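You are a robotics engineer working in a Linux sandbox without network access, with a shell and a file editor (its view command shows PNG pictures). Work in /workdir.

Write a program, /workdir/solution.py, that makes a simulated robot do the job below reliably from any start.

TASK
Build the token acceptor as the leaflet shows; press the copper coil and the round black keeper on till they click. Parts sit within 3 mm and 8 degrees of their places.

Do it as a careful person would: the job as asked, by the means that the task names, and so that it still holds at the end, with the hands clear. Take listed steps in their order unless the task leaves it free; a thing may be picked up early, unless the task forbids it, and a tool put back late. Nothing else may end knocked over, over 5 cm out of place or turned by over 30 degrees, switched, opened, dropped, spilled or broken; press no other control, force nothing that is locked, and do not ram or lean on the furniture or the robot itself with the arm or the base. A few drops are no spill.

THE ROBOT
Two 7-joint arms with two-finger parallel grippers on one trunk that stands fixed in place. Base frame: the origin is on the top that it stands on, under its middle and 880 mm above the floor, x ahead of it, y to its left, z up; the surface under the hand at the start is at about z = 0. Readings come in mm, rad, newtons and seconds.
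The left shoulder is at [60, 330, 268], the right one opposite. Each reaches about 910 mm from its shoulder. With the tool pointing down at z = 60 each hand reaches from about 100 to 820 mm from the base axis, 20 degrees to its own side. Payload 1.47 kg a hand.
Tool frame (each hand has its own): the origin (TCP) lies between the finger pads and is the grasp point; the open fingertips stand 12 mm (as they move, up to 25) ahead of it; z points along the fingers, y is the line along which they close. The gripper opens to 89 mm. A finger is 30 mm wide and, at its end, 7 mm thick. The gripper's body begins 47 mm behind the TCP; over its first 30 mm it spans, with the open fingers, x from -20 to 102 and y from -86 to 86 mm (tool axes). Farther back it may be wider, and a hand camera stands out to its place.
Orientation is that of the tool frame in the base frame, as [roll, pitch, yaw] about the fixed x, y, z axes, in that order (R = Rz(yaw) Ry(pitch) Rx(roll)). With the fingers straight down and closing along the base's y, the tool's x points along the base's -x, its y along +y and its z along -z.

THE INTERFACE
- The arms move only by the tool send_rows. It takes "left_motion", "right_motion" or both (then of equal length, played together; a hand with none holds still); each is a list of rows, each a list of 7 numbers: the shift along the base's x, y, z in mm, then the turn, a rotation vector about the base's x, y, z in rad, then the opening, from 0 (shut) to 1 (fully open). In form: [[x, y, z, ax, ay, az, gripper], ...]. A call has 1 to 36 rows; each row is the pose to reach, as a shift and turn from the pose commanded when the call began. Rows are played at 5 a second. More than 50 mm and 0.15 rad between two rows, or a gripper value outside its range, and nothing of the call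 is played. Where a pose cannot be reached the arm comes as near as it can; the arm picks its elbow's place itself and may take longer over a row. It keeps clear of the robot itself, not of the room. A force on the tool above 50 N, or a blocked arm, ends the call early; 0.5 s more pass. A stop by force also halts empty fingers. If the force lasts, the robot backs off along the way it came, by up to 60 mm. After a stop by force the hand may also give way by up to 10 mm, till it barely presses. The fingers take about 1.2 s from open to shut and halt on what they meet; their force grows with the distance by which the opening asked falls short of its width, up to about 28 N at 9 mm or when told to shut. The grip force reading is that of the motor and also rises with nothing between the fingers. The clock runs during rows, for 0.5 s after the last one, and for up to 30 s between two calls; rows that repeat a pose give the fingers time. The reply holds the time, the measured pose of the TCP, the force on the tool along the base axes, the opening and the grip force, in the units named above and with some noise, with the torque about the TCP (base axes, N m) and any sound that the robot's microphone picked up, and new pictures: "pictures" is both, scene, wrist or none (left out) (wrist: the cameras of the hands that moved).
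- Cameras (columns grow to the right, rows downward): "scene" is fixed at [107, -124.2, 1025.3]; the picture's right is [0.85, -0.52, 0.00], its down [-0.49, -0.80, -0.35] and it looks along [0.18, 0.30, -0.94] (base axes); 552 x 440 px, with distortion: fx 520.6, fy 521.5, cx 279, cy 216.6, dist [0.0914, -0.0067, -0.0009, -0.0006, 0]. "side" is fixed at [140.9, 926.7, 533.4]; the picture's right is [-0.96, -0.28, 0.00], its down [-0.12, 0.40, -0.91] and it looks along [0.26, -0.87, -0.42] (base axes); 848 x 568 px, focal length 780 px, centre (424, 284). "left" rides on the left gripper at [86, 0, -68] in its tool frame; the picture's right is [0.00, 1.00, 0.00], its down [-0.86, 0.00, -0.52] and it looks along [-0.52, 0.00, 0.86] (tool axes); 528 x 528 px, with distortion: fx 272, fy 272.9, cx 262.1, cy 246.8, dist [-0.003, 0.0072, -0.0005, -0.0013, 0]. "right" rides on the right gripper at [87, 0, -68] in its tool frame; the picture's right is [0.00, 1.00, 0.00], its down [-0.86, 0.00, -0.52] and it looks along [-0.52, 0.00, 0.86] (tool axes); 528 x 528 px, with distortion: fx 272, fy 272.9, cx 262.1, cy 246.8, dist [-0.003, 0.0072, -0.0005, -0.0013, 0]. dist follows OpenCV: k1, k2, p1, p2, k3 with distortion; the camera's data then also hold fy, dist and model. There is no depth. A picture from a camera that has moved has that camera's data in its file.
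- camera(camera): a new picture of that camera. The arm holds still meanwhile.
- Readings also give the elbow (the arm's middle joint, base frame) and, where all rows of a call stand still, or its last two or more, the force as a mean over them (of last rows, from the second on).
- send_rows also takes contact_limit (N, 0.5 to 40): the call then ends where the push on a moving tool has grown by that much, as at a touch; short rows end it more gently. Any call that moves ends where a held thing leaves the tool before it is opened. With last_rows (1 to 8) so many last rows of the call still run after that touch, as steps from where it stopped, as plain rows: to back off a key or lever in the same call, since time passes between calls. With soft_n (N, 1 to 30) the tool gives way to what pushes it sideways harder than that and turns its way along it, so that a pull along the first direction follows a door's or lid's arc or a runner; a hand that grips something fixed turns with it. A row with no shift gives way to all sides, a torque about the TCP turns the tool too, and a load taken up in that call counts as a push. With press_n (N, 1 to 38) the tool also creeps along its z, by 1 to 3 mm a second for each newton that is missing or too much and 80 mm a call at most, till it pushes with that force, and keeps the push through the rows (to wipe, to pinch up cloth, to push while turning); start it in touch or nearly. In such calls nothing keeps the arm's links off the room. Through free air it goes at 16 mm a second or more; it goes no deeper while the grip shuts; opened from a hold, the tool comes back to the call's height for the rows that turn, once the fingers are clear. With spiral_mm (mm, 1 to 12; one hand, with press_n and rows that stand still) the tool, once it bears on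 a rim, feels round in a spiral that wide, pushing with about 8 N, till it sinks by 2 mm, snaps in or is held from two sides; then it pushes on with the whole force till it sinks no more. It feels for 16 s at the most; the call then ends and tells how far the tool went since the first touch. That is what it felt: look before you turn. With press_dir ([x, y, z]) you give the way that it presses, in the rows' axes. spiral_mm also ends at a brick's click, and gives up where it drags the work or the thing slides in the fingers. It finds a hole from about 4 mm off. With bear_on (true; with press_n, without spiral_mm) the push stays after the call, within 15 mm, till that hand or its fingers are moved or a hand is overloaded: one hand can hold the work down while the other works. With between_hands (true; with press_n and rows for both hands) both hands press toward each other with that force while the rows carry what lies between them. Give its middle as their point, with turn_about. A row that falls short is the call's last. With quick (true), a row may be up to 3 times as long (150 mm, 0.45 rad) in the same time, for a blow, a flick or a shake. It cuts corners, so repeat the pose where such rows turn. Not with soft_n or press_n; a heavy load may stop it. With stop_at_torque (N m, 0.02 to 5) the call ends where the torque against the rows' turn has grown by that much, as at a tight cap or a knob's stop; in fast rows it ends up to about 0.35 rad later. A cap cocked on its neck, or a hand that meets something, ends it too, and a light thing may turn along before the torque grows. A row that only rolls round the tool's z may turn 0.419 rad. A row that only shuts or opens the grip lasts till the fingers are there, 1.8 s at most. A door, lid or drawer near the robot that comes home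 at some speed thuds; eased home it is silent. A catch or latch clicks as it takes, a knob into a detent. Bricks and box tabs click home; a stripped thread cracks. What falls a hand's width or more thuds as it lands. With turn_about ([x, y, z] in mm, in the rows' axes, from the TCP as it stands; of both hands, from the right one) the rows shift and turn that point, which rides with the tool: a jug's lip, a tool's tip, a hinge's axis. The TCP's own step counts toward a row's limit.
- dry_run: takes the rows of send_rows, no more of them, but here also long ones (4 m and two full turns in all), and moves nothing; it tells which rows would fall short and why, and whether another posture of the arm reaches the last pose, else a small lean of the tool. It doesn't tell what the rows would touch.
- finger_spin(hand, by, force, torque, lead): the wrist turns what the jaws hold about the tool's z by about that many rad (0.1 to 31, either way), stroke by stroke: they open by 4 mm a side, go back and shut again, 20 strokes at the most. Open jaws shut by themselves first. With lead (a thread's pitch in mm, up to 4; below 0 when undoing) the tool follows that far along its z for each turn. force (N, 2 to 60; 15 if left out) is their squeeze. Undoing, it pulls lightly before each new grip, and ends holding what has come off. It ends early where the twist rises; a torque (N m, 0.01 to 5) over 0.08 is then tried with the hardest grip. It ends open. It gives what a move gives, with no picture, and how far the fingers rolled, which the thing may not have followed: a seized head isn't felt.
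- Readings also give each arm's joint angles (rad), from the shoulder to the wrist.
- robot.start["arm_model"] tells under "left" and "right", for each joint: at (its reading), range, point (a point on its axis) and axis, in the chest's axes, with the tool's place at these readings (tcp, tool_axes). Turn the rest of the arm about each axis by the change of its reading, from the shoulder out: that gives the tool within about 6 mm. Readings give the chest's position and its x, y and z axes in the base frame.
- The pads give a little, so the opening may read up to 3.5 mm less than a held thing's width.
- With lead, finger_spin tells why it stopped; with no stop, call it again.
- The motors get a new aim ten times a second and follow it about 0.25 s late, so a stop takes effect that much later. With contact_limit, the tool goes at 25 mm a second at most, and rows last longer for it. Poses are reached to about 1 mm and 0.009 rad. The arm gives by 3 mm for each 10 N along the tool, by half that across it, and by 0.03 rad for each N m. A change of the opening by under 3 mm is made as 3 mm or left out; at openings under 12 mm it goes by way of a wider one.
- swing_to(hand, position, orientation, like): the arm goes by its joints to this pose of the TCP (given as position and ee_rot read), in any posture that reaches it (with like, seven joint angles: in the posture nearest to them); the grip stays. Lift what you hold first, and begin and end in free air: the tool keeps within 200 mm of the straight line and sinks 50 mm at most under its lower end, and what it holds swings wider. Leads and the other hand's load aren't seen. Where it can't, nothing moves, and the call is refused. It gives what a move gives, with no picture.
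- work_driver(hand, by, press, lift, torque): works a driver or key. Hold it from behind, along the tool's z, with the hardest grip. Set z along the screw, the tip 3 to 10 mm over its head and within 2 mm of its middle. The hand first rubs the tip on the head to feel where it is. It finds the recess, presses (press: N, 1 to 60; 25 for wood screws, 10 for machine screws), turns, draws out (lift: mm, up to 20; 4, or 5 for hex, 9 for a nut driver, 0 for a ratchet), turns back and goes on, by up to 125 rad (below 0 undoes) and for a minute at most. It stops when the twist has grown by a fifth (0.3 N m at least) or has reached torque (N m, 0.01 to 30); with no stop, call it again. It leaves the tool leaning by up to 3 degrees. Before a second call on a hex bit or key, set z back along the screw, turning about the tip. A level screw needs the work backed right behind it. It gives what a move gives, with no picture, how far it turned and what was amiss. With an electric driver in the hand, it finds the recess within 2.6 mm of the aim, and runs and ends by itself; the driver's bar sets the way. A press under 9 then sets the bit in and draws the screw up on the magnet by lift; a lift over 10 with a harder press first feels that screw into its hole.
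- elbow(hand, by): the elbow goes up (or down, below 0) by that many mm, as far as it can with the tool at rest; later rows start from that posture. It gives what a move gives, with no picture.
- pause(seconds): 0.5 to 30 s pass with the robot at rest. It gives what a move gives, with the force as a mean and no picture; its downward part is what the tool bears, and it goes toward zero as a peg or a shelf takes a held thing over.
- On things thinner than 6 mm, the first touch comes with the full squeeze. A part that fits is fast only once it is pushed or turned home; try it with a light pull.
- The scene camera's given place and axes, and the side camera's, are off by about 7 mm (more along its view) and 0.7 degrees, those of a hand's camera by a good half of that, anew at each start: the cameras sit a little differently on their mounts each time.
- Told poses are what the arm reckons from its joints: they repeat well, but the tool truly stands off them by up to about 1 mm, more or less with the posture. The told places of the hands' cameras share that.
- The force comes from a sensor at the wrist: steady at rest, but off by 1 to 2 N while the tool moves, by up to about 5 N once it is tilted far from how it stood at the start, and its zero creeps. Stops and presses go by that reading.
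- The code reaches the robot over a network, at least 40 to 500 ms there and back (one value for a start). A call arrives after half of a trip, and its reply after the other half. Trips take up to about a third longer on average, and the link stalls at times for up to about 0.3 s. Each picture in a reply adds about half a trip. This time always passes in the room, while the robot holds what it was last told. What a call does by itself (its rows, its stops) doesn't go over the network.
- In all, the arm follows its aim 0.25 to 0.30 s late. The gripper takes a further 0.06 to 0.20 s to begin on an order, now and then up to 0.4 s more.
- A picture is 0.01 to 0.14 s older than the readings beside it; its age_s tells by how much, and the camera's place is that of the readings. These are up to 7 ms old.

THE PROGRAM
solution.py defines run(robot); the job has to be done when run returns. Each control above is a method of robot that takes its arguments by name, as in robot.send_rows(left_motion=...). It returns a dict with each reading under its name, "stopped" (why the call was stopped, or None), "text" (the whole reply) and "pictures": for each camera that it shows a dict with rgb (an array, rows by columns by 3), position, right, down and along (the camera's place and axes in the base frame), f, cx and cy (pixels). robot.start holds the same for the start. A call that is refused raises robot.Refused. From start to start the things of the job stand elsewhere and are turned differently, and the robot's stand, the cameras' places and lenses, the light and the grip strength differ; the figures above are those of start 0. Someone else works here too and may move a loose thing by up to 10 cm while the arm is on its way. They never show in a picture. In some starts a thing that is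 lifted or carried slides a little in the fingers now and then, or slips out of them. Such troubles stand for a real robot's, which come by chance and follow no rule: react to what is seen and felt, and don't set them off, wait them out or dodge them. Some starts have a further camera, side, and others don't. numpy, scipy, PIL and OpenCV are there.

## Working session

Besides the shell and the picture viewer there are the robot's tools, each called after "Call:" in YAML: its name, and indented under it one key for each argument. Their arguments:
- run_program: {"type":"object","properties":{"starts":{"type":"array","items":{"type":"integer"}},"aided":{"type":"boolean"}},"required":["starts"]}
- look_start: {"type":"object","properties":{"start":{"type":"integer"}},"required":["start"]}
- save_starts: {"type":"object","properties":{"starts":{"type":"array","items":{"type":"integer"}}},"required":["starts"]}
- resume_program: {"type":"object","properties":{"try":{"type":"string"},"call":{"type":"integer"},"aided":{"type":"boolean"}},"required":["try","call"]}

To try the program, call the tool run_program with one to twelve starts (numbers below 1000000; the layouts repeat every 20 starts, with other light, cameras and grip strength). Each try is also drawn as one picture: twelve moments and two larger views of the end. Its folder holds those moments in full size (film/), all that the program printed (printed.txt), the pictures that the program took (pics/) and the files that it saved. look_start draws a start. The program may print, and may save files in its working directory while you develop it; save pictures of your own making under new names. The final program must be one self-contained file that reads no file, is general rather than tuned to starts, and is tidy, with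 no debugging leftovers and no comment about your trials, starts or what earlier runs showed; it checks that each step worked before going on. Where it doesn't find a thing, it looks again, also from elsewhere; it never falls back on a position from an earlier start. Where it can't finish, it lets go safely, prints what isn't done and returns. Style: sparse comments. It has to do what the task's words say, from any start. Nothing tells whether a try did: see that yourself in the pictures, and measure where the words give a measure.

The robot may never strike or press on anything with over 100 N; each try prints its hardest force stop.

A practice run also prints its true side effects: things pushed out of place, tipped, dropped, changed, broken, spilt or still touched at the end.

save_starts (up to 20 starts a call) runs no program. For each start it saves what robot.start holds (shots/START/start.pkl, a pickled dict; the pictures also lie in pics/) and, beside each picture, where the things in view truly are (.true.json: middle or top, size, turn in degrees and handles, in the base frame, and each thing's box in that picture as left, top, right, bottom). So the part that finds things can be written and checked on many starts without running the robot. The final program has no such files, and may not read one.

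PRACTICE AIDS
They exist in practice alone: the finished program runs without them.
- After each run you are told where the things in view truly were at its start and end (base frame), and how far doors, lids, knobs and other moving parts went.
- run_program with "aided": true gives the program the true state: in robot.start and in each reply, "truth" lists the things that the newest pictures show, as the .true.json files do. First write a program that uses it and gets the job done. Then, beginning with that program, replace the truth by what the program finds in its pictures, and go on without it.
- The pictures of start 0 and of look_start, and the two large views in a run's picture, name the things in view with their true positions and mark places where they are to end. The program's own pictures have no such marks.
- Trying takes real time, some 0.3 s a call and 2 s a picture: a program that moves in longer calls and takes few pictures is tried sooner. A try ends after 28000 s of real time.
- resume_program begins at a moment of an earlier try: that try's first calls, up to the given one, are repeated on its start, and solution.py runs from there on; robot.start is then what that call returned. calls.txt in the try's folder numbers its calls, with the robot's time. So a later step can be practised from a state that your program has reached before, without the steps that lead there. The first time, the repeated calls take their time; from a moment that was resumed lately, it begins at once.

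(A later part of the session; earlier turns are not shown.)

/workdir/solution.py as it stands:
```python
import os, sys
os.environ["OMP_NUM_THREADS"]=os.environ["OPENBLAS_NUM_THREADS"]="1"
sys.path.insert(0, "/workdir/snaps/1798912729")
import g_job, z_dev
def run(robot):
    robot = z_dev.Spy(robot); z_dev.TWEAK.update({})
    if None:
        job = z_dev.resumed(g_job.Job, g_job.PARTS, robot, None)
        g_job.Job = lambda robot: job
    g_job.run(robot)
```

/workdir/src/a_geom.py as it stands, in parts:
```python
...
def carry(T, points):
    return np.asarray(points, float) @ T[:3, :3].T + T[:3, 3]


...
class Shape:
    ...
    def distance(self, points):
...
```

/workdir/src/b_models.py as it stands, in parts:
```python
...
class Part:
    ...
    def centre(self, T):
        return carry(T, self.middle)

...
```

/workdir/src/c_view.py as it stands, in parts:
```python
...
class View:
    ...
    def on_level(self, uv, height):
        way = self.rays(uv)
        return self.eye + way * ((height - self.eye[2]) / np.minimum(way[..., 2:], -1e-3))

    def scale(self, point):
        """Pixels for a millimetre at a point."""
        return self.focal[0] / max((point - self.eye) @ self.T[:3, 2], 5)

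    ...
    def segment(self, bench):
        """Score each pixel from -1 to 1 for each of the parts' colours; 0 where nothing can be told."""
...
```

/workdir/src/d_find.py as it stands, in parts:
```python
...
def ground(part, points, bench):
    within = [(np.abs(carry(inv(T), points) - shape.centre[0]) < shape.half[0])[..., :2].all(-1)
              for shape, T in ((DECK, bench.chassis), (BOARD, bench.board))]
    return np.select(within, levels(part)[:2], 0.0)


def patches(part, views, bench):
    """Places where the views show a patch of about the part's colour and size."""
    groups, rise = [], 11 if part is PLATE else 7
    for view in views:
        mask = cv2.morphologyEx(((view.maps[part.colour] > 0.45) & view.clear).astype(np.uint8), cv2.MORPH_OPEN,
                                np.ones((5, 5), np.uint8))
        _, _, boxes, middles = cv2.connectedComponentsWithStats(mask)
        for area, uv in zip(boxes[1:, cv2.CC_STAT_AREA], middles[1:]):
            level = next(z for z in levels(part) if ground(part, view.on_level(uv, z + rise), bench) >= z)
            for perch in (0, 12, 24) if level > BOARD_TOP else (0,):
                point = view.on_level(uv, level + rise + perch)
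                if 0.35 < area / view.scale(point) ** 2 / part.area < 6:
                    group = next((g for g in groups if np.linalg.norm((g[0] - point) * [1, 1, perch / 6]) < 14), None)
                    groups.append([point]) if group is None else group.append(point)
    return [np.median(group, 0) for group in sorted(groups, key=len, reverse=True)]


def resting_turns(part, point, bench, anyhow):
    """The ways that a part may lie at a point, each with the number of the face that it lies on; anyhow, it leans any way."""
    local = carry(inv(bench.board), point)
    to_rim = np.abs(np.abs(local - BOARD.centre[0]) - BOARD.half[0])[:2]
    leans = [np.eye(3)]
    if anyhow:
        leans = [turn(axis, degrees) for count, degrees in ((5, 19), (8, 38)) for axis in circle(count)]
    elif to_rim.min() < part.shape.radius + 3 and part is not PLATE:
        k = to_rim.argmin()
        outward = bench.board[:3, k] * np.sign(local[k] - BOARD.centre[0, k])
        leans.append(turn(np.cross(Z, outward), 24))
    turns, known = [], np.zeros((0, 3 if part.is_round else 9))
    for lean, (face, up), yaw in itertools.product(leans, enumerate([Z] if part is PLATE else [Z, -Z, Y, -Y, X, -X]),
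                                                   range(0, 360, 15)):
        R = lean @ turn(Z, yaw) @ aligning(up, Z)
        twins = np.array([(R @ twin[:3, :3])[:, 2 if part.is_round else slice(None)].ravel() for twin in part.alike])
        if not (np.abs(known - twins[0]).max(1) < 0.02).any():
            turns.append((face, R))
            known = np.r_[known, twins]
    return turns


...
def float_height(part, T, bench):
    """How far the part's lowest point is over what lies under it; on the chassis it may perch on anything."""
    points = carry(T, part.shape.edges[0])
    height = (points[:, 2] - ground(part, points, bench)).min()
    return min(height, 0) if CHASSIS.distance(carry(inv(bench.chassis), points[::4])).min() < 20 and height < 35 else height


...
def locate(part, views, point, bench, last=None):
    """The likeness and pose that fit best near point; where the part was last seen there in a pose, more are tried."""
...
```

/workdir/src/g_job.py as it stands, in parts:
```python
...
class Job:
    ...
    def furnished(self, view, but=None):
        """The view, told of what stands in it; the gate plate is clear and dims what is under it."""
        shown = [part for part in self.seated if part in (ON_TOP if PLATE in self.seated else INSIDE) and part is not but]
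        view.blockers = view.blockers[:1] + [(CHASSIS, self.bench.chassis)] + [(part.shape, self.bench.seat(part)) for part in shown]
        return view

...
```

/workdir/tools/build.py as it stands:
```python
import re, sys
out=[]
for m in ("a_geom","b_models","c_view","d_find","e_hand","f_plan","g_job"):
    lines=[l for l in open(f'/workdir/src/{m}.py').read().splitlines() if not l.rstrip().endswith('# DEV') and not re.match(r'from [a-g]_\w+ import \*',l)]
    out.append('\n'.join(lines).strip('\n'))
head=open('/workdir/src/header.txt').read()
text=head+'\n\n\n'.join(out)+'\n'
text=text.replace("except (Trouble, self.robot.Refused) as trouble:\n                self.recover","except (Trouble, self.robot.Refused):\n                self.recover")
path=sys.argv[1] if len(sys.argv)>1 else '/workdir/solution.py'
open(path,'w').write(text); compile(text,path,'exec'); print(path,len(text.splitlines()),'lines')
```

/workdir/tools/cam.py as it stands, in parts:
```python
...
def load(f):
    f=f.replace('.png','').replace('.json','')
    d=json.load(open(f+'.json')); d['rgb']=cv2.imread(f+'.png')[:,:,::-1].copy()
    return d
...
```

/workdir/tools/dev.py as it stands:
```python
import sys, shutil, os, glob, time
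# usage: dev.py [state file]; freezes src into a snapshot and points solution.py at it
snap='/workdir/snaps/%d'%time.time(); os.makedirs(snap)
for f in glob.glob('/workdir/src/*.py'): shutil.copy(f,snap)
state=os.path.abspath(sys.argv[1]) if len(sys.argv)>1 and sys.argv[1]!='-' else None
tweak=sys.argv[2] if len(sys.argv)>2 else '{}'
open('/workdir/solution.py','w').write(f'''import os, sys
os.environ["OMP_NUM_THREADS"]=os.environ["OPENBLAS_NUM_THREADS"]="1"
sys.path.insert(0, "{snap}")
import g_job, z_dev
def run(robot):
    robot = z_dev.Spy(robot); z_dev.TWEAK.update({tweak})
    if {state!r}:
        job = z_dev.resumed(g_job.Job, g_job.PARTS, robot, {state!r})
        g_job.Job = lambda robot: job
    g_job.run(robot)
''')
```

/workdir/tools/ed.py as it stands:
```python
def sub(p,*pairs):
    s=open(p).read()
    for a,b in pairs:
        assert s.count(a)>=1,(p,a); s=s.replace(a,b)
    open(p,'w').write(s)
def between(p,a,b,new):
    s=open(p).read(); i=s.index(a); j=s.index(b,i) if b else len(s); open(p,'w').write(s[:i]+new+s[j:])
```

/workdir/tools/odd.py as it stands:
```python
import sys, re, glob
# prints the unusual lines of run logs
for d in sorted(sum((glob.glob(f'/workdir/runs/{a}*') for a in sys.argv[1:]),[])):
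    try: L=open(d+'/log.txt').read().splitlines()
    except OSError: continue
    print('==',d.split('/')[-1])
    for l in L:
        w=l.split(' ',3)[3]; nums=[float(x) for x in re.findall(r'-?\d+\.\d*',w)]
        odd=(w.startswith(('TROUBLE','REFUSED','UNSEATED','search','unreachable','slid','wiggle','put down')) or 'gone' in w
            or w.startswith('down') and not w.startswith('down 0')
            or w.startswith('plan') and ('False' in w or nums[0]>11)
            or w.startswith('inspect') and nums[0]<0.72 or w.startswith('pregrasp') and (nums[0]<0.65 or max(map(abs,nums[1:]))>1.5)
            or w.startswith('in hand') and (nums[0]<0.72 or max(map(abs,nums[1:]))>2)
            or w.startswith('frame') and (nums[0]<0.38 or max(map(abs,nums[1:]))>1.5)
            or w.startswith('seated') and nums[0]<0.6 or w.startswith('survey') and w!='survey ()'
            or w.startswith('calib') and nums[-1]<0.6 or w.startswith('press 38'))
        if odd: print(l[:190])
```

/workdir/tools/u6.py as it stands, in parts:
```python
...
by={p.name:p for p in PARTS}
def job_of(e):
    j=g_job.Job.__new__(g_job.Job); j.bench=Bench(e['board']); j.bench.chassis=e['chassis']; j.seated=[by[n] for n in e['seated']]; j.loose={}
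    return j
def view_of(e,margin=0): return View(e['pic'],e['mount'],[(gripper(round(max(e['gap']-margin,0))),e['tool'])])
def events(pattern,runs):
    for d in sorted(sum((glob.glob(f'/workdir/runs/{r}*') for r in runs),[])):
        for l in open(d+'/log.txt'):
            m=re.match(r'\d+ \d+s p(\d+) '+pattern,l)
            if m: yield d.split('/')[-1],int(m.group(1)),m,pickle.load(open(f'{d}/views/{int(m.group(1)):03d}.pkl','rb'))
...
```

```bash
cd /workdir; python - <<'E'
import sys; sys.path.insert(0,'tools')
from ed import *
between('src/d_find.py','            for perch in (0, 12, 24)','def resting_turns','''            points = np.array([view.on_level(uv, level + rise + perch * (level > BOARD_TOP)) for perch in (0, 12, 24)])
            if 0.35 < area / view.scale(points[0]) ** 2 / part.area < 6:
                group = next((g for g in groups if np.linalg.norm((g[0] - points)[:, :2], axis=1).min() < 14), None)
                groups.append([points]) if group is None else group.append(points)
    return [np.median(group, 0)[np.argmin(np.std(group, 0).sum(1) + [0, 1, 2])] for group in sorted(groups, key=len, reverse=True)]


''')
sub('src/d_find.py',
 ('''    height = (points[:, 2] - ground(part, points, bench)).min()
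    return min(height, 0) if CHASSIS.distance(carry(inv(bench.chassis), points[::4])).min() < 20 and height < 35 else height
''','''    under = ground(part, points, bench)
    return min((points[:, 2] - under).min(), 0 if under.max() > BOARD_TOP else np.inf)
'''),
 ('"""Places where the views show a patch of about the part\'s colour and size."""','"""Places where the views show a patch of about the part\'s colour and size, at the height where they agree best."""'))
E
cat > tools/u14.py <<'E'
from u6 import *
# replays the logged inspections: old score, new score, time
for run,n,m,e in events(r'inspect (\w+ \w+) ([\d.-]+)',sys.argv[1].split(',')):
    part=by[m.group(2)]
    if len(sys.argv)>2 and sys.argv[2] not in part.name: continue
    e0=pickle.load(open(f'/workdir/runs/{run}/views/{n-1:03d}.pkl','rb'))
    j=job_of(e); vs=[j.furnished(view_of(x)).segment(j.bench) for x in (e,e0)]; last=e['loose'][part.name]; point=part.centre(last)
    t=time.time(); spots=[s for s in patches(part,vs,j.bench) if np.linalg.norm((s-point)[:2])<25]
    if not spots: print(run,n,part.name,'gone'); continue
    s,T=locate(part,vs,min(spots,key=lambda s:np.linalg.norm(s-point)),j.bench,last); tr=e['truth'].get(part.name,{})
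    print(run,n,part.name,m.group(3),'-> %.2f'%s,T[:3,3],T[2,:3],tr.get('centre'),tr.get('tilt'),'%.1fs'%(time.time()-t),flush=True)
E
cd tools; export OMP_NUM_THREADS=1 OPENBLAS_NUM_THREADS=1; timeout 500 python u14.py 016,017 plate > /tmp/o1 & (timeout 500 python u14.py 017_start1 switch | head -5; timeout 400 python u6.py) > /tmp/o2; wait; cat /tmp/o1 /tmp/o2
```

```text
016_start0 53 gate plate 0.81 -> 0.85 [400.39 -16.34  12.65] [-0.  0.  1.] [400.0, -16.0, 22.0] 0 3.4s
016_start2 56 gate plate 0.78 -> 0.83 [ 412.66 -169.86   12.75] [-0.  0.  1.] [412.0, -170.0, 22.0] 0 3.6s
016_start7 51 gate plate 0.83 -> 0.84 [412.28 -69.71  12.36] [ 0. -0.  1.] [412.0, -70.0, 22.0] 0 3.3s
016_start9 61 gate plate 0.71 -> 0.80 [ 413.97 -136.42   12.36] [-0. -0.  1.] [414.0, -136.0, 22.0] 0 3.6s
017_start3 47 gate plate 0.73 -> 0.77 [ 368.45 -169.72   12.42] [-0.  0.  1.] [369.0, -170.0, 22.0] 0 3.7s
017_start4 50 gate plate 0.82 -> 0.84 [ 412.1  -170.3    12.49] [-0.  0.  1.] [412.0, -170.0, 22.0] 0 3.8s
017_start6 46 gate plate 0.82 -> 0.83 [411.65 -69.79  12.57] [ 0. -0.  1.] [412.0, -70.0, 22.0] 0 3.5s
017_start6 54 gate plate 0.39 -> 0.67 [257.85  20.78  69.96] [-0.01 -0.    1.  ] [258.0, 21.0, 79.0] 0 6.7s
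017_start6 55 gate plate 0.27 -> 0.71 [257.94  20.95  69.42] [-0.01 -0.    1.  ] [258.0, 21.0, 79.0] 0 6.6s
017_start6 56 gate plate 0.47 -> 0.75 [257.86  21.1   69.79] [-0.  0.  1.] [258.0, 21.0, 79.0] 0 2.9s
017_start6 57 gate plate 0.34 -> 0.67 [257.81  21.15  70.07] [-0.01  0.01  1.  ] [258.0, 21.0, 79.0] 0 6.9s
017_start6 74 gate plate 0.41 -> 0.68 [257.53  20.65  69.88] [-0.    0.02  1.  ] [258.0, 21.0, 79.0] 0 7.2s
017_start6 75 gate plate 0.47 -> 0.72 [257.74  20.83  69.54] [-0.01 -0.01  1.  ] [258.0, 21.0, 79.0] 0 7.0s
017_start6 76 gate plate 0.46 -> 0.73 [258.05  20.93  69.46] [0.   0.01 1.  ] [258.0, 21.0, 79.0] 0 7.1s
017_start6 77 gate plate 0.34 -> 0.65 [258.05  20.94  70.35] [-0.    0.02  1.  ] [258.0, 21.0, 79.0] 0 6.9s
017_start6 94 gate plate 0.41 -> 0.69 [257.56  20.85  69.77] [-0.01  0.02  1.  ] [258.0, 21.0, 79.0] 0 7.1s
017_start6 95 gate plate 0.47 -> 0.73 [257.68  20.91  69.66] [-0.   -0.01  1.  ] [258.0, 21.0, 79.0] 0 7.0s
017_start6 96 gate plate 0.45 -> 0.73 [257.93  20.99  69.61] [0.   0.01 1.  ] [258.0, 21.0, 79.0] 0 7.0s
017_start6 97 gate plate 0.34 -> 0.66 [257.93  21.11  70.11] [-0.    0.02  1.  ] [258.0, 21.0, 79.0] 0 7.0s
017_start6 114 gate plate 0.40 -> 0.66 [257.61  20.69  69.54] [0.   0.03 1.  ] [258.0, 21.0, 79.0] 0 7.0s
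017_start6 115 gate plate 0.45 -> 0.71 [257.81  20.84  69.62] [-0.01 -0.01  1.  ] [258.0, 21.0, 79.0] 0 7.1s
017_start6 116 gate plate 0.45 -> 0.73 [257.91  20.94  69.8 ] [-0.  0.  1.] [258.0, 21.0, 79.0] 0 7.2s
017_start6 117 gate plate 0.35 -> 0.67 [257.91  20.98  70.22] [0.   0.02 1.  ] [258.0, 21.0, 79.0] 0 6.9s
017_start6 134 gate plate 0.40 -> 0.68 [257.66  20.76  69.85] [-0.    0.02  1.  ] [258.0, 21.0, 79.0] 0 7.2s
017_start6 135 gate plate 0.46 -> 0.72 [257.93  20.84  69.51] [-0.01 -0.01  1.  ] [258.0, 21.0, 79.0] 0 7.0s
017_start6 136 gate plate 0.45 -> 0.73 [257.97  20.94  69.78] [-0.    0.01  1.  ] [258.0, 21.0, 79.0] 0 7.1s
017_start6 137 gate plate 0.34 -> 0.66 [257.9   21.1   70.05] [-0.    0.01  1.  ] [258.0, 21.0, 79.0] 0 6.9s
017_start6 154 gate plate 0.41 -> 0.68 [257.52  20.62  69.38] [0.   0.03 1.  ] [258.0, 21.0, 79.0] 0 7.1s
017_start6 155 gate plate 0.46 -> 0.72 [257.72  20.66  69.72] [-0.01 -0.01  1.  ] [258.0, 21.0, 79.0] 0 7.0s
017_start6 156 gate plate 0.45 -> 0.72 [258.03  20.99  69.76] [0.   0.01 1.  ] [258.0, 21.0, 79.0] 0 7.0s
017_start6 157 gate plate 0.35 -> 0.67 [257.99  21.09  70.21] [-0.    0.01  1.  ] [258.0, 21.0, 79.0] 0 7.0s
017_start6 174 gate plate 0.42 -> 0.69 [257.68  20.85  69.67] [-0.    0.02  1.  ] [258.0, 21.0, 79.0] 0 7.2s
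017_start6 175 gate plate 0.47 -> 0.72 [257.78  20.94  69.57] [-0.01 -0.    1.  ] [258.0, 21.0, 79.0] 0 7.0s
017_start6 176 gate plate 0.46 -> 0.73 [257.94  21.    69.62] [-0.    0.01  1.  ] [258.0, 21.0, 79.0] 0 7.2s
017_start6 177 gate plate 0.34 -> 0.67 [257.9   21.12  70.02] [0.   0.01 1.  ] [258.0, 21.0, 79.0] 0 7.1s
017_start6 194 gate plate 0.41 -> 0.68 [257.62  20.83  69.53] [-0.    0.02  1.  ] [258.0, 21.0, 79.0] 0 7.2s
017_start6 195 gate plate 0.47 -> 0.72 [257.62  20.87  69.59] [-0.01  0.    1.  ] [258.0, 21.0, 79.0] 0 7.0s
017_start6 196 gate plate 0.45 -> 0.72 [257.74  21.    69.6 ] [-0.    0.01  1.  ] [258.0, 21.0, 79.0] 0 7.0s
017_start6 197 gate plate 0.35 -> 0.67 [257.79  21.11  70.07] [-0.    0.01  1.  ] [258.0, 21.0, 79.0] 0 6.9s
017_start6 214 gate plate 0.41 -> 0.68 [257.74  20.78  69.69] [-0.    0.02  1.  ] [258.0, 21.0, 79.0] 0 7.0s
017_start6 215 gate plate 0.46 -> 0.72 [257.86  20.77  69.69] [-0.01 -0.01  1.  ] [258.0, 21.0, 79.0] 0 6.7s
017_start6 216 gate plate 0.45 -> 0.72 [257.79  21.17  69.94] [-0.01  0.    1.  ] [258.0, 21.0, 79.0] 0 6.8s
017_start6 217 gate plate 0.34 -> 0.67 [257.8   21.28  70.41] [-0.01  0.02  1.  ] [258.0, 21.0, 79.0] 0 6.9s
017_start6 234 gate plate 0.39 -> 0.67 [257.7   20.78  69.56] [0.   0.02 1.  ] [258.0, 21.0, 79.0] 0 6.7s
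017_start6 235 gate plate 0.46 -> 0.71 [257.87  20.92  69.33] [-0.01 -0.    1.  ] [258.0, 21.0, 79.0] 0 6.7s
017_start6 236 gate plate 0.46 -> 0.73 [257.96  21.12  69.62] [0.   0.01 1.  ] [258.0, 21.0, 79.0] 0 6.7s
017_start6 237 gate plate 0.34 -> 0.66 [257.91  21.25  70.32] [-0.    0.02  1.  ] [258.0, 21.0, 79.0] 0 6.6s
017_start6 254 gate plate 0.41 -> 0.68 [257.54  20.78  69.66] [-0.    0.02  1.  ] [258.0, 21.0, 79.0] 0 6.9s
017_start6 255 gate plate 0.46 -> 0.73 [257.67  20.75  69.99] [-0.01 -0.01  1.  ] [258.0, 21.0, 79.0] 0 6.7s
017_start6 256 gate plate 0.46 -> 0.73 [257.97  20.94  69.76] [-0.  0.  1.] [258.0, 21.0, 79.0] 0 6.7s
017_start6 257 gate plate 0.35 -> 0.66 [257.92  21.1   69.97] [-0.    0.02  1.  ] [258.0, 21.0, 79.0] 0 6.6s
017_start8 45 gate plate 0.86 -> 0.86 [ 400.07 -104.24   12.69] [-0.  0.  1.] [401.0, -105.0, 22.0] 0 3.1s
017_start1 32 credit switch 1.02 -> 1.02 [ 348.96 -292.68    6.73] [ 0. -0.  1.] [353.0, -295.0, 6.0] 0 2.7s
017_start1 40 credit switch 1.02 -> 1.02 [ 304.37 -330.68    6.87] [ 0. -0.  1.] [308.0, -333.0, 6.0] 0 2.3s
017_start1 42 credit switch 0.82 -> 1.02 [ 304.53 -330.69    6.76] [ 0. -0.  1.] [308.0, -333.0, 6.0] 0 2.2s
017_start1 45 credit switch 0.89 -> 0.89 [ 350.23 -380.85   15.65] [ 1. -0. -0.] [351.0, -382.0, 19.0] 90 1.5s
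017_start1 48 credit switch 0.91 -> 0.91 [ 349.89 -380.65   15.62] [1. 0. 0.] [351.0, -381.0, 19.0] 90 1.6s
('slug magnet', 'ok') 7 min -0.78
('slug magnet', 'up') 21 [0.52 0.51 0.48 0.47]
('slug magnet', 'side') 21 [ 0.49  0.46 -0.37 -0.44]
('slug magnet', 'turn') 21 [-0.59 -0.65 -0.66 -0.68]
('slug magnet', 'tilt') 21 [-0.58 -0.58 -0.59 -0.6 ]
('slug magnet', 'away') 21 [0.18 0.15 0.12 0.12]
('weighing rocker', 'ok') 6 min 0.77
('weighing rocker', 'up') 18 [ 0.45 -0.39 -0.45 -0.47]
('weighing rocker', 'side') 18 [ 0.22  0.2  -0.21 -0.24]
('weighing rocker', 'turn') 18 [-0.76 -0.77 -0.77 -0.86]
('weighing rocker', 'tilt') 18 [0.7  0.7  0.7  0.67]
('weighing rocker', 'away') 18 [0.17 0.13 0.11 0.1 ]
('token rail', 'ok') 6 min 0.94
('token rail', 'up') 18 [0.9  0.69 0.66 0.65]
('token rail', 'side') 18 [ 0.28  0.23  0.13 -0.13]
('token rail', 'turn') 18 [-0.94 -0.94 -0.94 -0.96]
('token rail', 'tilt') 18 [0.81 0.81 0.8  0.76]
('token rail', 'away') 18 [0.3  0.22 0.17 0.1 ]
('lockout coil', 'ok') 6 min 0.62
('lockout coil', 'up') 18 [0.32 0.29 0.28 0.24]
('lockout coil', 'side') 18 [-0.17 -0.18 -0.2  -0.22]
('lockout coil', 'tilt') 18 [-0.51 -0.56 -0.64 -0.68]
('lockout coil', 'away') 18 [0.19 0.15 0.11 0.07]
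('credit switch', 'ok') 6 min 0.77
('credit switch', 'up') 18 [0.59 0.59 0.56 0.38]
('credit switch', 'side') 18 [0.64 0.45 0.4  0.29]
('credit switch', 'turn') 18 [-0.77 -0.77 -0.78 -0.79]
('credit switch', 'tilt') 18 [ 0.9   0.9  -0.74 -0.8 ]
('credit switch', 'away') 18 [0.13 0.12 0.07 0.06]
('gate plate', 'ok') 7 min 0.75
('gate plate', 'up') 21 [ 0.47 -0.45 -0.46 -0.46]
('gate plate', 'side') 21 [-0.14 -0.19 -0.23 -0.23]
('gate plate', 'turn') 21 [-0.26 -0.38 -0.44 -0.51]
('gate plate', 'tilt') 21 [ 0.62  0.61  0.6  -0.34]
('gate plate', 'away') 21 [0.25 0.19 0.12 0.07]
('return lever', 'ok') 6 min 0.86
('return lever', 'up') 18 [0.89 0.89 0.52 0.51]
('return lever', 'side') 18 [ 0.39  0.28 -0.19 -0.39]
('return lever', 'turn') 18 [-0.86 -0.86 -0.87 -0.87]
('return lever', 'tilt') 18 [0.76 0.75 0.6  0.58]
('return lever', 'away') 18 [0.17 0.16 0.15 0.12]
('lever keeper', 'ok') 5 min 0.59
('lever keeper', 'up') 15 [0.36 0.28 0.28 0.27]
('lever keeper', 'side') 15 [0.25 0.21 0.2  0.18]
('lever keeper', 'tilt') 15 [-0.45 -0.47 -0.47 -0.48]
('lever keeper', 'away') 15 [0.23 0.19 0.18 0.15]Traceback (most recent call last):
  File "/workdir/tools/u14.py", line 11, in <module>
    print(run,n,part.name,m.group(3),'-> %.2f'%s,T[:3,3],T[2,:3],tr.get('centre'),tr.get('tilt'),'%.1fs'%(time.time()-t),flush=True)
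    ~~~~~^^^^^^^^^^^^^^^^^^^^^^^^^^^^^^^^^^^^^^^^^^^^^^^^^^^^^^^^^^^^^^^^^^^^^^^^^^^^^^^^^^^^^^^^^^^^^^^^^^^^^^^^^^^^^^^^^^^^^^^^^^^
BrokenPipeError: [Errno 32] Broken pipe
Exception ignored on flushing sys.stdout:
BrokenPipeError: [Errno 32] Broken pipe
```

```bash
cd /workdir; python tools/build.py /tmp/check.py; python tools/dev.py -
```

```text
/tmp/check.py 1624 lines
```

Call:
run_program:
  starts: [1,5,6,10,12,13]
  aided: true

```text
start 1: the program ran to its end; ended at 486 s after 230 calls; force stops 0; side effects: none; picture: runs/018_start1/film.png
truly, at the start (base frame, mm): token rail middle [219.0, 96.0, 18.0], turned -89.0 degrees; slug magnet middle [149.0, 9.0, 8.0], turned 142.0 degrees; weighing rocker middle [342.0, 115.0, 17.0], turned -62.0 degrees; credit switch middle [353.0, -295.0, 6.0], turned -12.0 degrees; gate plate middle [392.0, -164.0, 22.0], turned 107.0 degrees; return lever middle [381.0, 14.0, 18.0], turned -32.0 degrees; lockout coil middle [296.0, 136.0, 8.0], turned -82.0 degrees; lever keeper middle [265.0, -200.0, 20.0], turned 178.0 degrees; token acceptor chassis middle [255.0, -78.0, 49.0], turned -90.0 degrees; token acceptor work board middle [320.0, -80.0, 6.0], turned -90.0 degrees; order card middle [445.0, -60.0, 541.0], turned -180.0 degrees; sponge middle [454.0, -160.0, 556.0]; token acceptor leaflet middle [589.0, 107.0, 133.0], turned -90.0 degrees; counter zero key middle [492.0, -288.0, 33.0], slid to -0.0 (shut 0.0, open 3.0); token counter weighing pan middle [570.0, -270.0, 85.0], slid to 0.0 (shut -2.0, open 24.0); token counter switch middle [485.0, -323.0, 29.0], turned to -0.0 degrees (shut 0.0, open 40.0)
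truly, at the end (base frame, mm): token rail middle [229.0, -58.0, 47.0], turned -102.0 degrees; slug magnet middle [283.0, -76.0, 49.0], turned -90.0 degrees; weighing rocker middle [265.0, -38.0, 48.0], turned -90.0 degrees; credit switch middle [245.0, -114.0, 47.0], turned -90.0 degrees; gate plate middle [255.0, -80.0, 69.0], turned -90.0 degrees; return lever middle [255.0, -147.0, 69.0], turned -90.0 degrees; lockout coil middle [282.0, -108.0, 49.0], turned -82.0 degrees; lever keeper middle [291.0, -136.0, 82.0], turned 149.0 degrees; weighing tray middle [230.0, 620.0, 6.0], turned -90.0 degrees; wash card middle [230.0, -630.0, 1.0], turned -175.0 degrees; wash card middle [360.0, -620.0, 1.0], turned -98.0 degrees; ticket printer switch middle [460.0, -612.0, 78.0], turned to 40.0 degrees (shut 0.0, open 40.0); print key middle [502.0, -570.0, 98.0], slid to -0.0 (shut 0.0, open 3.0); sealer time dial middle [526.0, 430.0, 27.0], turned to 0.0 degrees (shut 0.0, open 180.0); token counter switch middle [485.0, -323.0, 29.0], turned to -0.0 degrees (shut 0.0, open 40.0); counter zero key middle [492.0, -288.0, 33.0], slid to -0.0 (shut 0.0, open 3.0)
truly, parts that move: counter zero key slides from 0 (shut) to 3 (open) mm: -0 at the start, -0 to -0 on the way, -0 at the end; token counter weighing pan slides from -2 (shut) to 24 (open) mm: 0 at the start, 0 to 0 on the way, 0 at the end; token counter switch turns from 0 (shut) to 40 (open) degrees: -0 at the start, -0 to -0 on the way, -0 at the end; sealer time dial turns from 0 (shut) to 180 (open) degrees: 0 at the start, 0 to 0 on the way, 0 at the end; sealer arm turns from 0 (shut) to 20 (open) degrees: -0 at the start, -0 to -0 on the way, -0 at the end; ticket printer switch turns from 0 (shut)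 to 40 (open) degrees: 40 at the start, 40 to 40 on the way, 40 at the end; print key slides from 0 (shut) to 3 (open) mm: -0 at the start, -0 to -0 on the way, -0 at the end; ticket printer lid turns from 0 (shut) to 100 (open) degrees: -0 at the start, -0 to -0 on the way, -0 at the end
The token acceptor is built.

start 5: the program ran to its end; ended at 553 s after 222 calls; force stops 0; side effects: none; picture: runs/018_start5/film.png
truly, at the start (base frame, mm): token rail middle [157.0, -256.0, 16.0], turned -9.0 degrees; slug magnet middle [150.0, -165.0, 8.0], turned 62.0 degrees; weighing rocker middle [423.0, 23.0, 19.0], turned -14.0 degrees; credit switch middle [342.0, -296.0, 6.0], turned 42.0 degrees; gate plate middle [412.0, -170.0, 22.0], turned -94.0 degrees; return lever middle [349.0, -41.0, 18.0], turned -174.0 degrees; lockout coil middle [379.0, 135.0, 8.0], turned 134.0 degrees; lever keeper middle [412.0, -289.0, 8.0], turned -28.0 degrees; token acceptor chassis middle [255.0, -78.0, 49.0], turned -90.0 degrees; order card middle [445.0, -60.0, 541.0], turned -180.0 degrees; token acceptor work board middle [320.0, -80.0, 6.0], turned -90.0 degrees; counter zero key middle [492.0, -288.0, 33.0], slid to -0.0 (shut 0.0, open 3.0); token counter switch middle [485.0, -323.0, 29.0], turned to -0.0 degrees (shut 0.0, open 40.0); token counter weighing pan middle [570.0, -270.0, 85.0], slid to 0.0 (shut -2.0, open 24.0); token acceptor leaflet middle [597.0, 111.0, 133.0], turned -89.0 degrees; print key middle [502.0, -570.0, 98.0], slid to -0.0 (shut 0.0, open 3.0)
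truly, at the end (base frame, mm): token rail middle [229.0, -58.0, 47.0], turned -102.0 degrees; slug magnet middle [283.0, -76.0, 49.0], turned -33.0 degrees; weighing rocker middle [264.0, -38.0, 48.0], turned -90.0 degrees; credit switch middle [245.0, -114.0, 47.0], turned -90.0 degrees; gate plate middle [256.0, -80.0, 69.0], turned -90.0 degrees; return lever middle [254.0, -147.0, 69.0], turned -90.0 degrees; lockout coil middle [282.0, -108.0, 49.0], turned -23.0 degrees; lever keeper middle [291.0, -136.0, 82.0], turned -59.0 degrees; weighing tray middle [230.0, 620.0, 6.0], turned -90.0 degrees; wash card middle [230.0, -630.0, 1.0], turned -175.0 degrees; wash card middle [360.0, -620.0, 1.0], turned -98.0 degrees; ticket printer switch middle [460.0, -612.0, 78.0], turned to 40.0 degrees (shut 0.0, open 40.0); print key middle [502.0, -570.0, 98.0], slid to -0.0 (shut 0.0, open 3.0); sealer time dial middle [526.0, 430.0, 27.0], turned to 0.0 degrees (shut 0.0, open 180.0); token counter switch middle [485.0, -323.0, 29.0], turned to -0.0 degrees (shut 0.0, open 40.0); counter zero key middle [492.0, -288.0, 33.0], slid to -0.0 (shut 0.0, open 3.0)
truly, parts that move: counter zero key slides from 0 (shut) to 3 (open) mm: -0 at the start, -0 to -0 on the way, -0 at the end; token counter switch turns from 0 (shut) to 40 (open) degrees: -0 at the start, -0 to -0 on the way, -0 at the end; token counter weighing pan slides from -2 (shut) to 24 (open) mm: 0 at the start, 0 to 0 on the way, 0 at the end; print key slides from 0 (shut) to 3 (open) mm: -0 at the start, -0 to -0 on the way, -0 at the end; sealer time dial turns from 0 (shut) to 180 (open) degrees: 0 at the start, 0 to 0 on the way, 0 at the end; sealer arm turns from 0 (shut) to 20 (open) degrees: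 -0 at the start, -0 to -0 on the way, -0 at the end; ticket printer switch turns from 0 (shut) to 40 (open) degrees: 40 at the start, 40 to 40 on the way, 40 at the end; ticket printer lid turns from 0 (shut) to 100 (open) degrees: -0 at the start, -0 to -0 on the way, -0 at the end
The token acceptor is built.

start 6: the program ran to its end; ended at 590 s after 249 calls; force stops 0; side effects: none; picture: runs/018_start6/film.png
truly, at the start (base frame, mm): token rail middle [147.0, 69.0, 13.0], turned -133.0 degrees; slug magnet middle [146.0, -154.0, 11.0], turned 80.0 degrees; weighing rocker middle [260.0, 189.0, 19.0], turned 11.0 degrees; credit switch middle [344.0, -182.0, 12.0], turned -89.0 degrees; gate plate middle [412.0, -70.0, 22.0], turned -94.0 degrees; return lever middle [436.0, 165.0, 18.0], turned 159.0 degrees; lockout coil middle [342.0, 234.0, 8.0], turned -157.0 degrees; lever keeper middle [266.0, -192.0, 8.0], turned -113.0 degrees; order card middle [445.0, 40.0, 541.0], turned -180.0 degrees; token acceptor chassis middle [255.0, 22.0, 49.0], turned -90.0 degrees; token acceptor leaflet middle [591.0, 178.0, 133.0], turned -89.0 degrees; token acceptor work board middle [320.0, 20.0, 6.0], turned -90.0 degrees; peg tray middle [600.0, 65.0, 555.0], turned -90.0 degrees; bag of socks middle [550.0, 213.0, 549.0]; token counter weighing pan middle [570.0, -170.0, 85.0], slid to 0.0 (shut -2.0, open 24.0); counter zero key middle [492.0, -188.0, 33.0], slid to -0.0 (shut 0.0, open 3.0)
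truly, at the end (base frame, mm): token rail middle [229.0, 42.0, 47.0], turned 78.0 degrees; slug magnet middle [283.0, 24.0, 49.0], turned 90.0 degrees; weighing rocker middle [264.0, 62.0, 48.0], turned -90.0 degrees; credit switch middle [245.0, -14.0, 47.0], turned -90.0 degrees; gate plate middle [255.0, 20.0, 69.0], turned -90.0 degrees; return lever middle [254.0, -47.0, 69.0], turned -91.0 degrees; lockout coil middle [282.0, -8.0, 49.0], turned 51.0 degrees; lever keeper middle [291.0, -36.0, 82.0], turned -148.0 degrees; wash card middle [230.0, -530.0, 1.0], turned -175.0 degrees; wash card middle [360.0, -520.0, 1.0], turned -98.0 degrees; ticket printer switch middle [460.0, -512.0, 78.0], turned to 40.0 degrees (shut 0.0, open 40.0); print key middle [502.0, -470.0, 98.0], slid to -0.0 (shut 0.0, open 3.0); sealer time dial middle [526.0, 530.0, 27.0], turned to 0.0 degrees (shut 0.0, open 180.0); weighing tray middle [230.0, 720.0, 6.0], turned -90.0 degrees; ticket printer lid middle [577.0, -470.0, 101.0], turned to -0.0 degrees (shut 0.0, open 100.0); token counter switch middle [485.0, -223.0, 29.0], turned to -0.0 degrees (shut 0.0, open 40.0)
truly, parts that move: token counter weighing pan slides from -2 (shut) to 24 (open) mm: 0 at the start, 0 to 0 on the way, 0 at the end; counter zero key slides from 0 (shut) to 3 (open) mm: -0 at the start, -0 to -0 on the way, -0 at the end; sealer time dial turns from 0 (shut) to 180 (open) degrees: 0 at the start, 0 to 0 on the way, 0 at the end; sealer arm turns from 0 (shut) to 20 (open) degrees: -0 at the start, -0 to -0 on the way, -0 at the end; token counter switch turns from 0 (shut) to 40 (open) degrees: -0 at the start, -0 to -0 on the way, -0 at the end; ticket printer switch turns from 0 (shut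) to 40 (open) degrees: 40 at the start, 40 to 40 on the way, 40 at the end; print key slides from 0 (shut) to 3 (open) mm: -0 at the start, -0 to -0 on the way, -0 at the end; ticket printer lid turns from 0 (shut) to 100 (open) degrees: -0 at the start, -0 to -0 on the way, -0 at the end
The token acceptor is built.

start 10: the program ran to its end; ended at 973 s after 380 calls; force stops 0; side effects: none; picture: runs/018_start10/film.png
truly, at the start (base frame, mm): token rail middle [184.0, 281.0, 13.0], turned 125.0 degrees; slug magnet middle [209.0, -153.0, 8.0], turned 138.0 degrees; weighing rocker middle [342.0, 86.0, 19.0], turned 81.0 degrees; credit switch middle [328.0, -129.0, 14.0], turned 115.0 degrees; gate plate middle [412.0, -20.0, 22.0], turned -94.0 degrees; return lever middle [433.0, 114.0, 18.0], turned 79.0 degrees; lockout coil middle [298.0, 286.0, 8.0], turned -17.0 degrees; lever keeper middle [373.0, -136.0, 8.0], turned -171.0 degrees; order card middle [445.0, 90.0, 541.0], turned -180.0 degrees; sponge middle [454.0, -45.0, 556.0]; ink pad middle [605.0, -35.0, 548.0], turned -90.0 degrees; token acceptor chassis middle [255.0, 72.0, 49.0], turned -90.0 degrees; token acceptor work board middle [320.0, 70.0, 6.0], turned -90.0 degrees; folded tea towel middle [535.0, -200.0, 548.0], turned -89.0 degrees; folded tea towel middle [535.0, -199.0, 565.0], turned -92.0 degrees; token counter weighing pan middle [570.0, -120.0, 85.0], slid to 0.0 (shut -2.0, open 24.0)
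truly, at the end (base frame, mm): token rail middle [229.0, 92.0, 47.0], turned 78.0 degrees; slug magnet middle [283.0, 74.0, 49.0], turned 90.0 degrees; weighing rocker middle [264.0, 112.0, 48.0], turned -90.0 degrees; credit switch middle [245.0, 36.0, 47.0], turned -90.0 degrees; gate plate middle [255.0, 70.0, 69.0], turned -90.0 degrees; return lever middle [254.0, 2.0, 69.0], turned -90.0 degrees; lockout coil middle [282.0, 42.0, 49.0], turned -167.0 degrees; lever keeper middle [291.0, 14.0, 82.0], turned 161.0 degrees; wash card middle [230.0, -480.0, 1.0], turned -175.0 degrees; wash card middle [360.0, -470.0, 1.0], turned -98.0 degrees; ticket printer switch middle [460.0, -462.0, 78.0], turned to 40.0 degrees (shut 0.0, open 40.0); print key middle [502.0, -420.0, 98.0], slid to -0.0 (shut 0.0, open 3.0); sealer time dial middle [526.0, 580.0, 27.0], turned to 0.0 degrees (shut 0.0, open 180.0); ticket printer lid middle [577.0, -420.0, 101.0], turned to -0.0 degrees (shut 0.0, open 100.0); laundry scale middle [440.0, -730.0, 47.0], turned -90.0 degrees; weighing tray middle [230.0, 770.0, 6.0], turned -90.0 degrees
truly, parts that move: token counter weighing pan slides from -2 (shut) to 24 (open) mm: 0 at the start, 0 to 0 on the way, 0 at the end; sealer time dial turns from 0 (shut) to 180 (open) degrees: 0 at the start, 0 to 0 on the way, 0 at the end; counter zero key slides from 0 (shut) to 3 (open) mm: -0 at the start, -0 to -0 on the way, -0 at the end; token counter switch turns from 0 (shut) to 40 (open) degrees: -0 at the start, -0 to -0 on the way, -0 at the end; ticket printer switch turns from 0 (shut) to 40 (open) degrees: 40 at the start, 40 to 40 on the way, 40 at the end; print key slides from 0 (shut) to 3 (open) mm: -0 at the start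, -0 to -0 on the way, -0 at the end; ticket printer lid turns from 0 (shut) to 100 (open) degrees: -0 at the start, -0 to -0 on the way, -0 at the end
The token acceptor is built.

start 12: the program ran to its end; ended at 522 s after 234 calls; force stops 0; side effects: none; picture: runs/018_start12/film.png
truly, at the start (base frame, mm): token rail middle [182.0, -217.0, 18.0], turned 175.0 degrees; slug magnet middle [152.0, -117.0, 8.0], turned -169.0 degrees; weighing rocker middle [389.0, 30.0, 19.0], turned -104.0 degrees; credit switch middle [309.0, -289.0, 6.0], turned 163.0 degrees; gate plate middle [393.0, -157.0, 22.0], turned 91.0 degrees; return lever middle [298.0, 173.0, 6.0], turned -172.0 degrees; lockout coil middle [396.0, 121.0, 8.0], turned 40.0 degrees; lever keeper middle [286.0, -230.0, 20.0], turned 116.0 degrees; order card middle [445.0, -60.0, 541.0], turned -180.0 degrees; bag of socks middle [550.0, 113.0, 549.0]; token acceptor chassis middle [255.0, -78.0, 49.0], turned -90.0 degrees; counter zero key middle [492.0, -288.0, 33.0], slid to -0.0 (shut 0.0, open 3.0); token counter switch middle [485.0, -323.0, 29.0], turned to -0.0 degrees (shut 0.0, open 40.0); token acceptor work board middle [320.0, -80.0, 6.0], turned -90.0 degrees; token counter weighing pan middle [570.0, -270.0, 85.0], slid to 0.0 (shut -2.0, open 24.0); token acceptor leaflet middle [594.0, 88.0, 133.0], turned -89.0 degrees
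truly, at the end (base frame, mm): token rail middle [230.0, -58.0, 47.0], turned -102.0 degrees; slug magnet middle [283.0, -76.0, 49.0], turned 147.0 degrees; weighing rocker middle [264.0, -38.0, 48.0], turned -90.0 degrees; credit switch middle [245.0, -114.0, 47.0], turned -90.0 degrees; gate plate middle [255.0, -80.0, 69.0], turned -90.0 degrees; return lever middle [254.0, -147.0, 69.0], turned -90.0 degrees; lockout coil middle [282.0, -108.0, 49.0], turned -110.0 degrees; lever keeper middle [291.0, -136.0, 82.0], turned 146.0 degrees; weighing tray middle [230.0, 620.0, 6.0], turned -90.0 degrees; wash card middle [230.0, -630.0, 1.0], turned -175.0 degrees; wash card middle [360.0, -620.0, 1.0], turned -98.0 degrees; ticket printer switch middle [460.0, -612.0, 78.0], turned to 40.0 degrees (shut 0.0, open 40.0); print key middle [502.0, -570.0, 98.0], slid to -0.0 (shut 0.0, open 3.0); sealer time dial middle [526.0, 430.0, 27.0], turned to -0.0 degrees (shut 0.0, open 180.0); token counter switch middle [485.0, -323.0, 29.0], turned to -0.0 degrees (shut 0.0, open 40.0); counter zero key middle [492.0, -288.0, 33.0], slid to -0.0 (shut 0.0, open 3.0)
truly, parts that move: counter zero key slides from 0 (shut) to 3 (open) mm: -0 at the start, -0 to -0 on the way, -0 at the end; token counter switch turns from 0 (shut) to 40 (open) degrees: -0 at the start, -0 to -0 on the way, -0 at the end; token counter weighing pan slides from -2 (shut) to 24 (open) mm: 0 at the start, 0 to 0 on the way, 0 at the end; sealer time dial turns from 0 (shut) to 180 (open) degrees: -0 at the start, -0 to -0 on the way, -0 at the end; sealer arm turns from 0 (shut) to 20 (open) degrees: -0 at the start, -0 to -0 on the way, -0 at the end; ticket printer switch turns from 0 (shut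) to 40 (open) degrees: 40 at the start, 40 to 40 on the way, 40 at the end; print key slides from 0 (shut) to 3 (open) mm: -0 at the start, -0 to -0 on the way, -0 at the end; ticket printer lid turns from 0 (shut) to 100 (open) degrees: -0 at the start, -0 to -0 on the way, -0 at the end
The token acceptor is built.

start 13: the program ran to its end; ended at 597 s after 244 calls; force stops 0; side effects: none; picture: runs/018_start13/film.png
truly, at the start (base frame, mm): token rail middle [225.0, 123.0, 14.0], turned -140.0 degrees; slug magnet middle [227.0, -292.0, 11.0], turned 151.0 degrees; weighing rocker middle [263.0, 36.0, 19.0], turned 153.0 degrees; credit switch middle [339.0, -292.0, 9.0], turned 166.0 degrees; gate plate middle [412.0, -170.0, 22.0], turned -94.0 degrees; return lever middle [424.0, -40.0, 18.0], turned -164.0 degrees; lockout coil middle [342.0, -66.0, 20.0], turned 81.0 degrees; lever keeper middle [295.0, -234.0, 20.0], turned -15.0 degrees; sponge middle [459.0, -194.0, 556.0]; order card middle [445.0, -60.0, 541.0], turned -180.0 degrees; bag of socks middle [550.0, 113.0, 549.0]; clothes peg middle [534.0, -35.0, 549.0], turned -88.0 degrees; clothes peg jaw middle [551.0, -30.0, 549.0], turned to -0.0 degrees (shut 0.0, open 16.0); token acceptor chassis middle [255.0, -78.0, 49.0], turned -90.0 degrees; token acceptor work board middle [320.0, -80.0, 6.0], turned -90.0 degrees; token acceptor leaflet middle [594.0, 88.0, 133.0], turned -89.0 degrees
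truly, at the end (base frame, mm): token rail middle [230.0, -58.0, 47.0], turned -102.0 degrees; slug magnet middle [283.0, -76.0, 49.0], turned -33.0 degrees; weighing rocker middle [264.0, -38.0, 48.0], turned -89.0 degrees; credit switch middle [245.0, -113.0, 47.0], turned -90.0 degrees; gate plate middle [255.0, -80.0, 69.0], turned -90.0 degrees; return lever middle [254.0, -147.0, 69.0], turned -90.0 degrees; lockout coil middle [282.0, -108.0, 49.0], turned 171.0 degrees; lever keeper middle [291.0, -136.0, 82.0], turned 14.0 degrees; weighing tray middle [230.0, 620.0, 6.0], turned -90.0 degrees; wash card middle [230.0, -630.0, 1.0], turned -175.0 degrees; wash card middle [360.0, -620.0, 1.0], turned -98.0 degrees; ticket printer switch middle [460.0, -612.0, 78.0], turned to 40.0 degrees (shut 0.0, open 40.0); print key middle [502.0, -570.0, 98.0], slid to -0.0 (shut 0.0, open 3.0); sealer time dial middle [526.0, 430.0, 27.0], turned to 0.0 degrees (shut 0.0, open 180.0); token counter switch middle [485.0, -323.0, 29.0], turned to -0.0 degrees (shut 0.0, open 40.0); counter zero key middle [492.0, -288.0, 33.0], slid to -0.0 (shut 0.0, open 3.0)
truly, parts that move: clothes peg jaw turns from 0 (shut) to 16 (open) degrees: -0 at the start, -0 to -0 on the way, -0 at the end; token counter weighing pan slides from -2 (shut) to 24 (open) mm: 0 at the start, 0 to 0 on the way, 0 at the end; sealer time dial turns from 0 (shut) to 180 (open) degrees: 0 at the start, 0 to 0 on the way, 0 at the end; sealer arm turns from 0 (shut) to 20 (open) degrees: -0 at the start, -0 to -0 on the way, -0 at the end; counter zero key slides from 0 (shut) to 3 (open) mm: -0 at the start, -0 to -0 on the way, -0 at the end; token counter switch turns from 0 (shut) to 40 (open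) degrees: -0 at the start, -0 to -0 on the way, -0 at the end; ticket printer switch turns from 0 (shut) to 40 (open) degrees: 40 at the start, 40 to 40 on the way, 40 at the end; print key slides from 0 (shut) to 3 (open) mm: -0 at the start, -0 to -0 on the way, -0 at the end
The token acceptor is built.
```

```bash
cd /workdir; python tools/odd.py 018 | cut -c1-170 | head -150
```

```text
== 018_start1
32 76s p12 plan slug magnet True 12.28 left 16 21.00 -52.82 12.00 60.06 12.05 [-16.     0.    25.99]
101 222s p29 down 1 [-0.3  0.2  0.4][-0.3  0.  -0.1] 4 True
119 255s p33 pregrasp -0.12 [ 0.1 -0.4 -0. ][ 0. -0. -0.]
119 255s p33 TROUBLE the credit switch is not where it was
127 269s p35 inspect credit switch gone
136 280s p39 search credit switch right [ 286.09 -316.55    6.62]
218 467s p64 down 1 [ 0.2 -0.2  1.6][-0.1 -0.   0. ] 4 True
221 470s p65 seated lever keeper 0.57 [-0.3 -0.3  0. ][ 0.7 -1.2 -0. ]
228 481s p66 seated lever keeper 0.50 [ 0.4 -0.   0. ][-0.6 -0.1 -0. ]
== 018_start10
36 96s p13 TROUBLE the slug magnet is not in the fingers as meant
44 114s p15 inspect slug magnet gone
53 129s p19 search slug magnet right [ 189.56 -203.08    8.42]
101 261s p31 plan token rail False 4.32 left 12 27.00 -36.60 24.91 -29.75 35.59 [12.    0.   20.92]
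108 285s p32 put down [-0.   0.2  0.1][-0.1  0.   0.1] None
167 432s p45 TROUBLE the right arm did not get there (stopped in row 9 (right hand): the held thing left the tool; the commanded pose is now the measured one)
174 447s p47 inspect credit switch gone
183 461s p51 search credit switch right [ 364.41 -162.57    5.85]
190 483s p53 plan credit switch False 41.04 right 16 31.00 54.22 24.00 68.82 52.00 [10.    0.   23.99]
196 507s p54 TROUBLE the right arm did not get there (stopped in row 22 (right hand): the held thing left the tool; the commanded pose is now the measured one)
204 525s p56 inspect credit switch gone
212 541s p60 search credit switch right [279.43 -40.88  18.28]
218 560s p62 plan credit switch False 42.21 right 16 31.00 62.02 12.00 68.81 52.00 [10.   -0.   22.99]
226 588s p63 put down [0.3 0.3 0.5][0.1 0.  0.2] None
233 600s p65 plan credit switch False 42.41 right 16 31.00 -117.19 24.00 68.66 52.00 [ 4.   -0.   26.49]
241 631s p66 put down [ 0.3  0.4 -0. ][ 0.  -0.1 -0.1] None
248 645s p68 plan credit switch False 5.27 right 16 31.00 62.73 12.00 67.19 59.00 [-8.    0.   19.99]
254 668s p69 TROUBLE the right arm did not get there (stopped in row 22 (right hand): the held thing left the tool; the commanded pose is now the measured one)
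262 686s p71 inspect credit switch gone
271 700s p75 search credit switch right [232.66 -73.31  18.19]
310 796s p88 TROUBLE the right arm did not get there (stopped in row 7 (right hand): the held thing left the tool; the commanded pose is now the measured one)
344 888s p97 frame 0.37 [ 0.8  0.2 -0.3][-0.  -0.   0.3]
351 904s p98 frame 0.36 [-0.4 -0.2 -0.4][ 0. -0.  0.]
378 966s p104 seated lever keeper 0.50 [ 0.3 -0.1  0. ][-0.1  0.3 -0. ]
== 018_start12
38 100s p14 slid? 0.87 [-0.1 -0.   1.8][ 0.  -4.5  0.1]
43 112s p15 down 1 [0.2 0.1 0.1][ 0.1 -0.  -0.1] 4 True
119 272s p33 plan credit switch True 12.16 right 38 53.00 -114.77 0.03 -48.44 0.00 [-6.   -4.   19.56]
121 280s p34 pregrasp -0.10 [0.7 0.5 0. ][ 0.   0.  -0.2]
121 280s p34 TROUBLE the credit switch is not where it was
129 296s p36 inspect credit switch gone
138 308s p40 search credit switch right [ 232.48 -318.82    6.43]
155 356s p44 down 1 [-0.  -0.4 -0.2][-0.2  0.  -0.1] 4 True
176 394s p54 in hand 0.86 [0.4 0.  2.7][-0.   1.7  0.1]
222 501s p65 down 1 [0.5 0.2 1.7][ 0. -0. -0.] 4 True
225 504s p66 seated lever keeper 0.58 [ 0.1 -0.3  0. ][ 0.3 -0.5 -0. ]
232 517s p67 seated lever keeper 0.47 [ 0.2 -0.1 -0. ][-0.6  0.4  0. ]
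== 018_start13
31 85s p12 plan slug magnet False 6.45 right 16 31.00 -39.27 24.00 68.79 52.00 [-2.    0.   27.99]
38 109s p13 put down [0.4 0.  0.6][-0.1 -0.1  0.1] None
68 172s p20 plan weighing rocker False 9.46 left 40 55.00 -61.59 0.05 30.45 0.00 [ 8.    1.73 20.37]
75 196s p21 put down [-0.2 -0.2  0.5][ 0.2 -0.1 -0. ] None
143 352s p38 plan credit switch False 14.53 right 38 53.00 -109.48 12.00 68.09 59.00 [-8.   -4.   22.56]
151 383s p39 put down [0.3 0.4 0.2][-0. -0.  0.] None
173 430s p46 seated weighing rocker 0.55 [ 0.2 -0.4  0. ][-0.  -1.1  1.4]
179 440s p49 seated lockout coil 0.58 [-0.3  0.6 -0. ][-0.4 -0.   0. ]
236 580s p66 seated lever keeper 0.59 [ 0.2 -0.4  0. ][-0.4 -0.3 -0. ]
242 592s p67 seated lever keeper 0.53 [ 0.3  0.1 -0. ][-0.8 -0.2  0. ]
== 018_start5
31 86s p12 plan slug magnet True 11.08 right 22 27.00 -94.79 0.06 42.63 0.00 [12.    0.   24.96]
71 185s p22 plan token rail False 9.70 right 12 27.00 -44.92 24.04 -118.35 42.06 [10.    0.   25.42]
78 210s p23 put down [0.2 0.3 0.5][-0.1 -0.1 -0.1] None
136 344s p35 plan credit switch True 12.74 right 16 25.00 35.38 12.00 -139.78 12.02 [ 4.    0.   27.99]
147 378s p37 down 1 [-0.1  0.  10.1][0.1 0.  0.2] 4 True
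148 382s p37 down 2 [-0.2 -0.7 10. ][0.1 0.  0.2] 4 True
149 385s p37 down 3 [ 0.5  0.3 10.9][ 0.1  0.  -0.2] 4 True
150 391s p37 down 4 [-0.4 -0.   0.5][-0.4  0.   0.3] 4 True
213 534s p58 seated lever keeper 0.58 [-0.1 -0.6  0. ][-0.1 -0.3 -0. ]
220 548s p59 seated lever keeper 0.49 [ 0.4  0.1 -0. ][-0.5  0.1 -0. ]
== 018_start6
31 76s p12 plan slug magnet False 7.64 right 16 31.00 102.37 24.00 67.81 52.00 [-4.    0.   24.99]
39 104s p13 put down [0.1 0.2 0.4][0.1 0.  0.2] None
56 144s p17 down 1 [-0.5  1.   4.7][ 0.3 -0.   0.4] 4 True
57 148s p17 down 2 [0.6 0.3 4.1][-0.3 -0.  -0.1] 4 True
58 152s p17 down 3 [-0.4 -0.9 -1. ][-0.2 -0.  -0.1] 4 False
74 189s p21 TROUBLE the left arm did not get there (stopped in row 15 (left hand): the held thing left the tool; the commanded pose is now the measured one)
81 203s p23 inspect weighing rocker gone
90 215s p27 search weighing rocker left [255.5  152.04  19.04]
247 585s p68 seated lever keeper 0.47 [ 0.2 -0.1 -0. ][-0.3  0.1  0. ]
```

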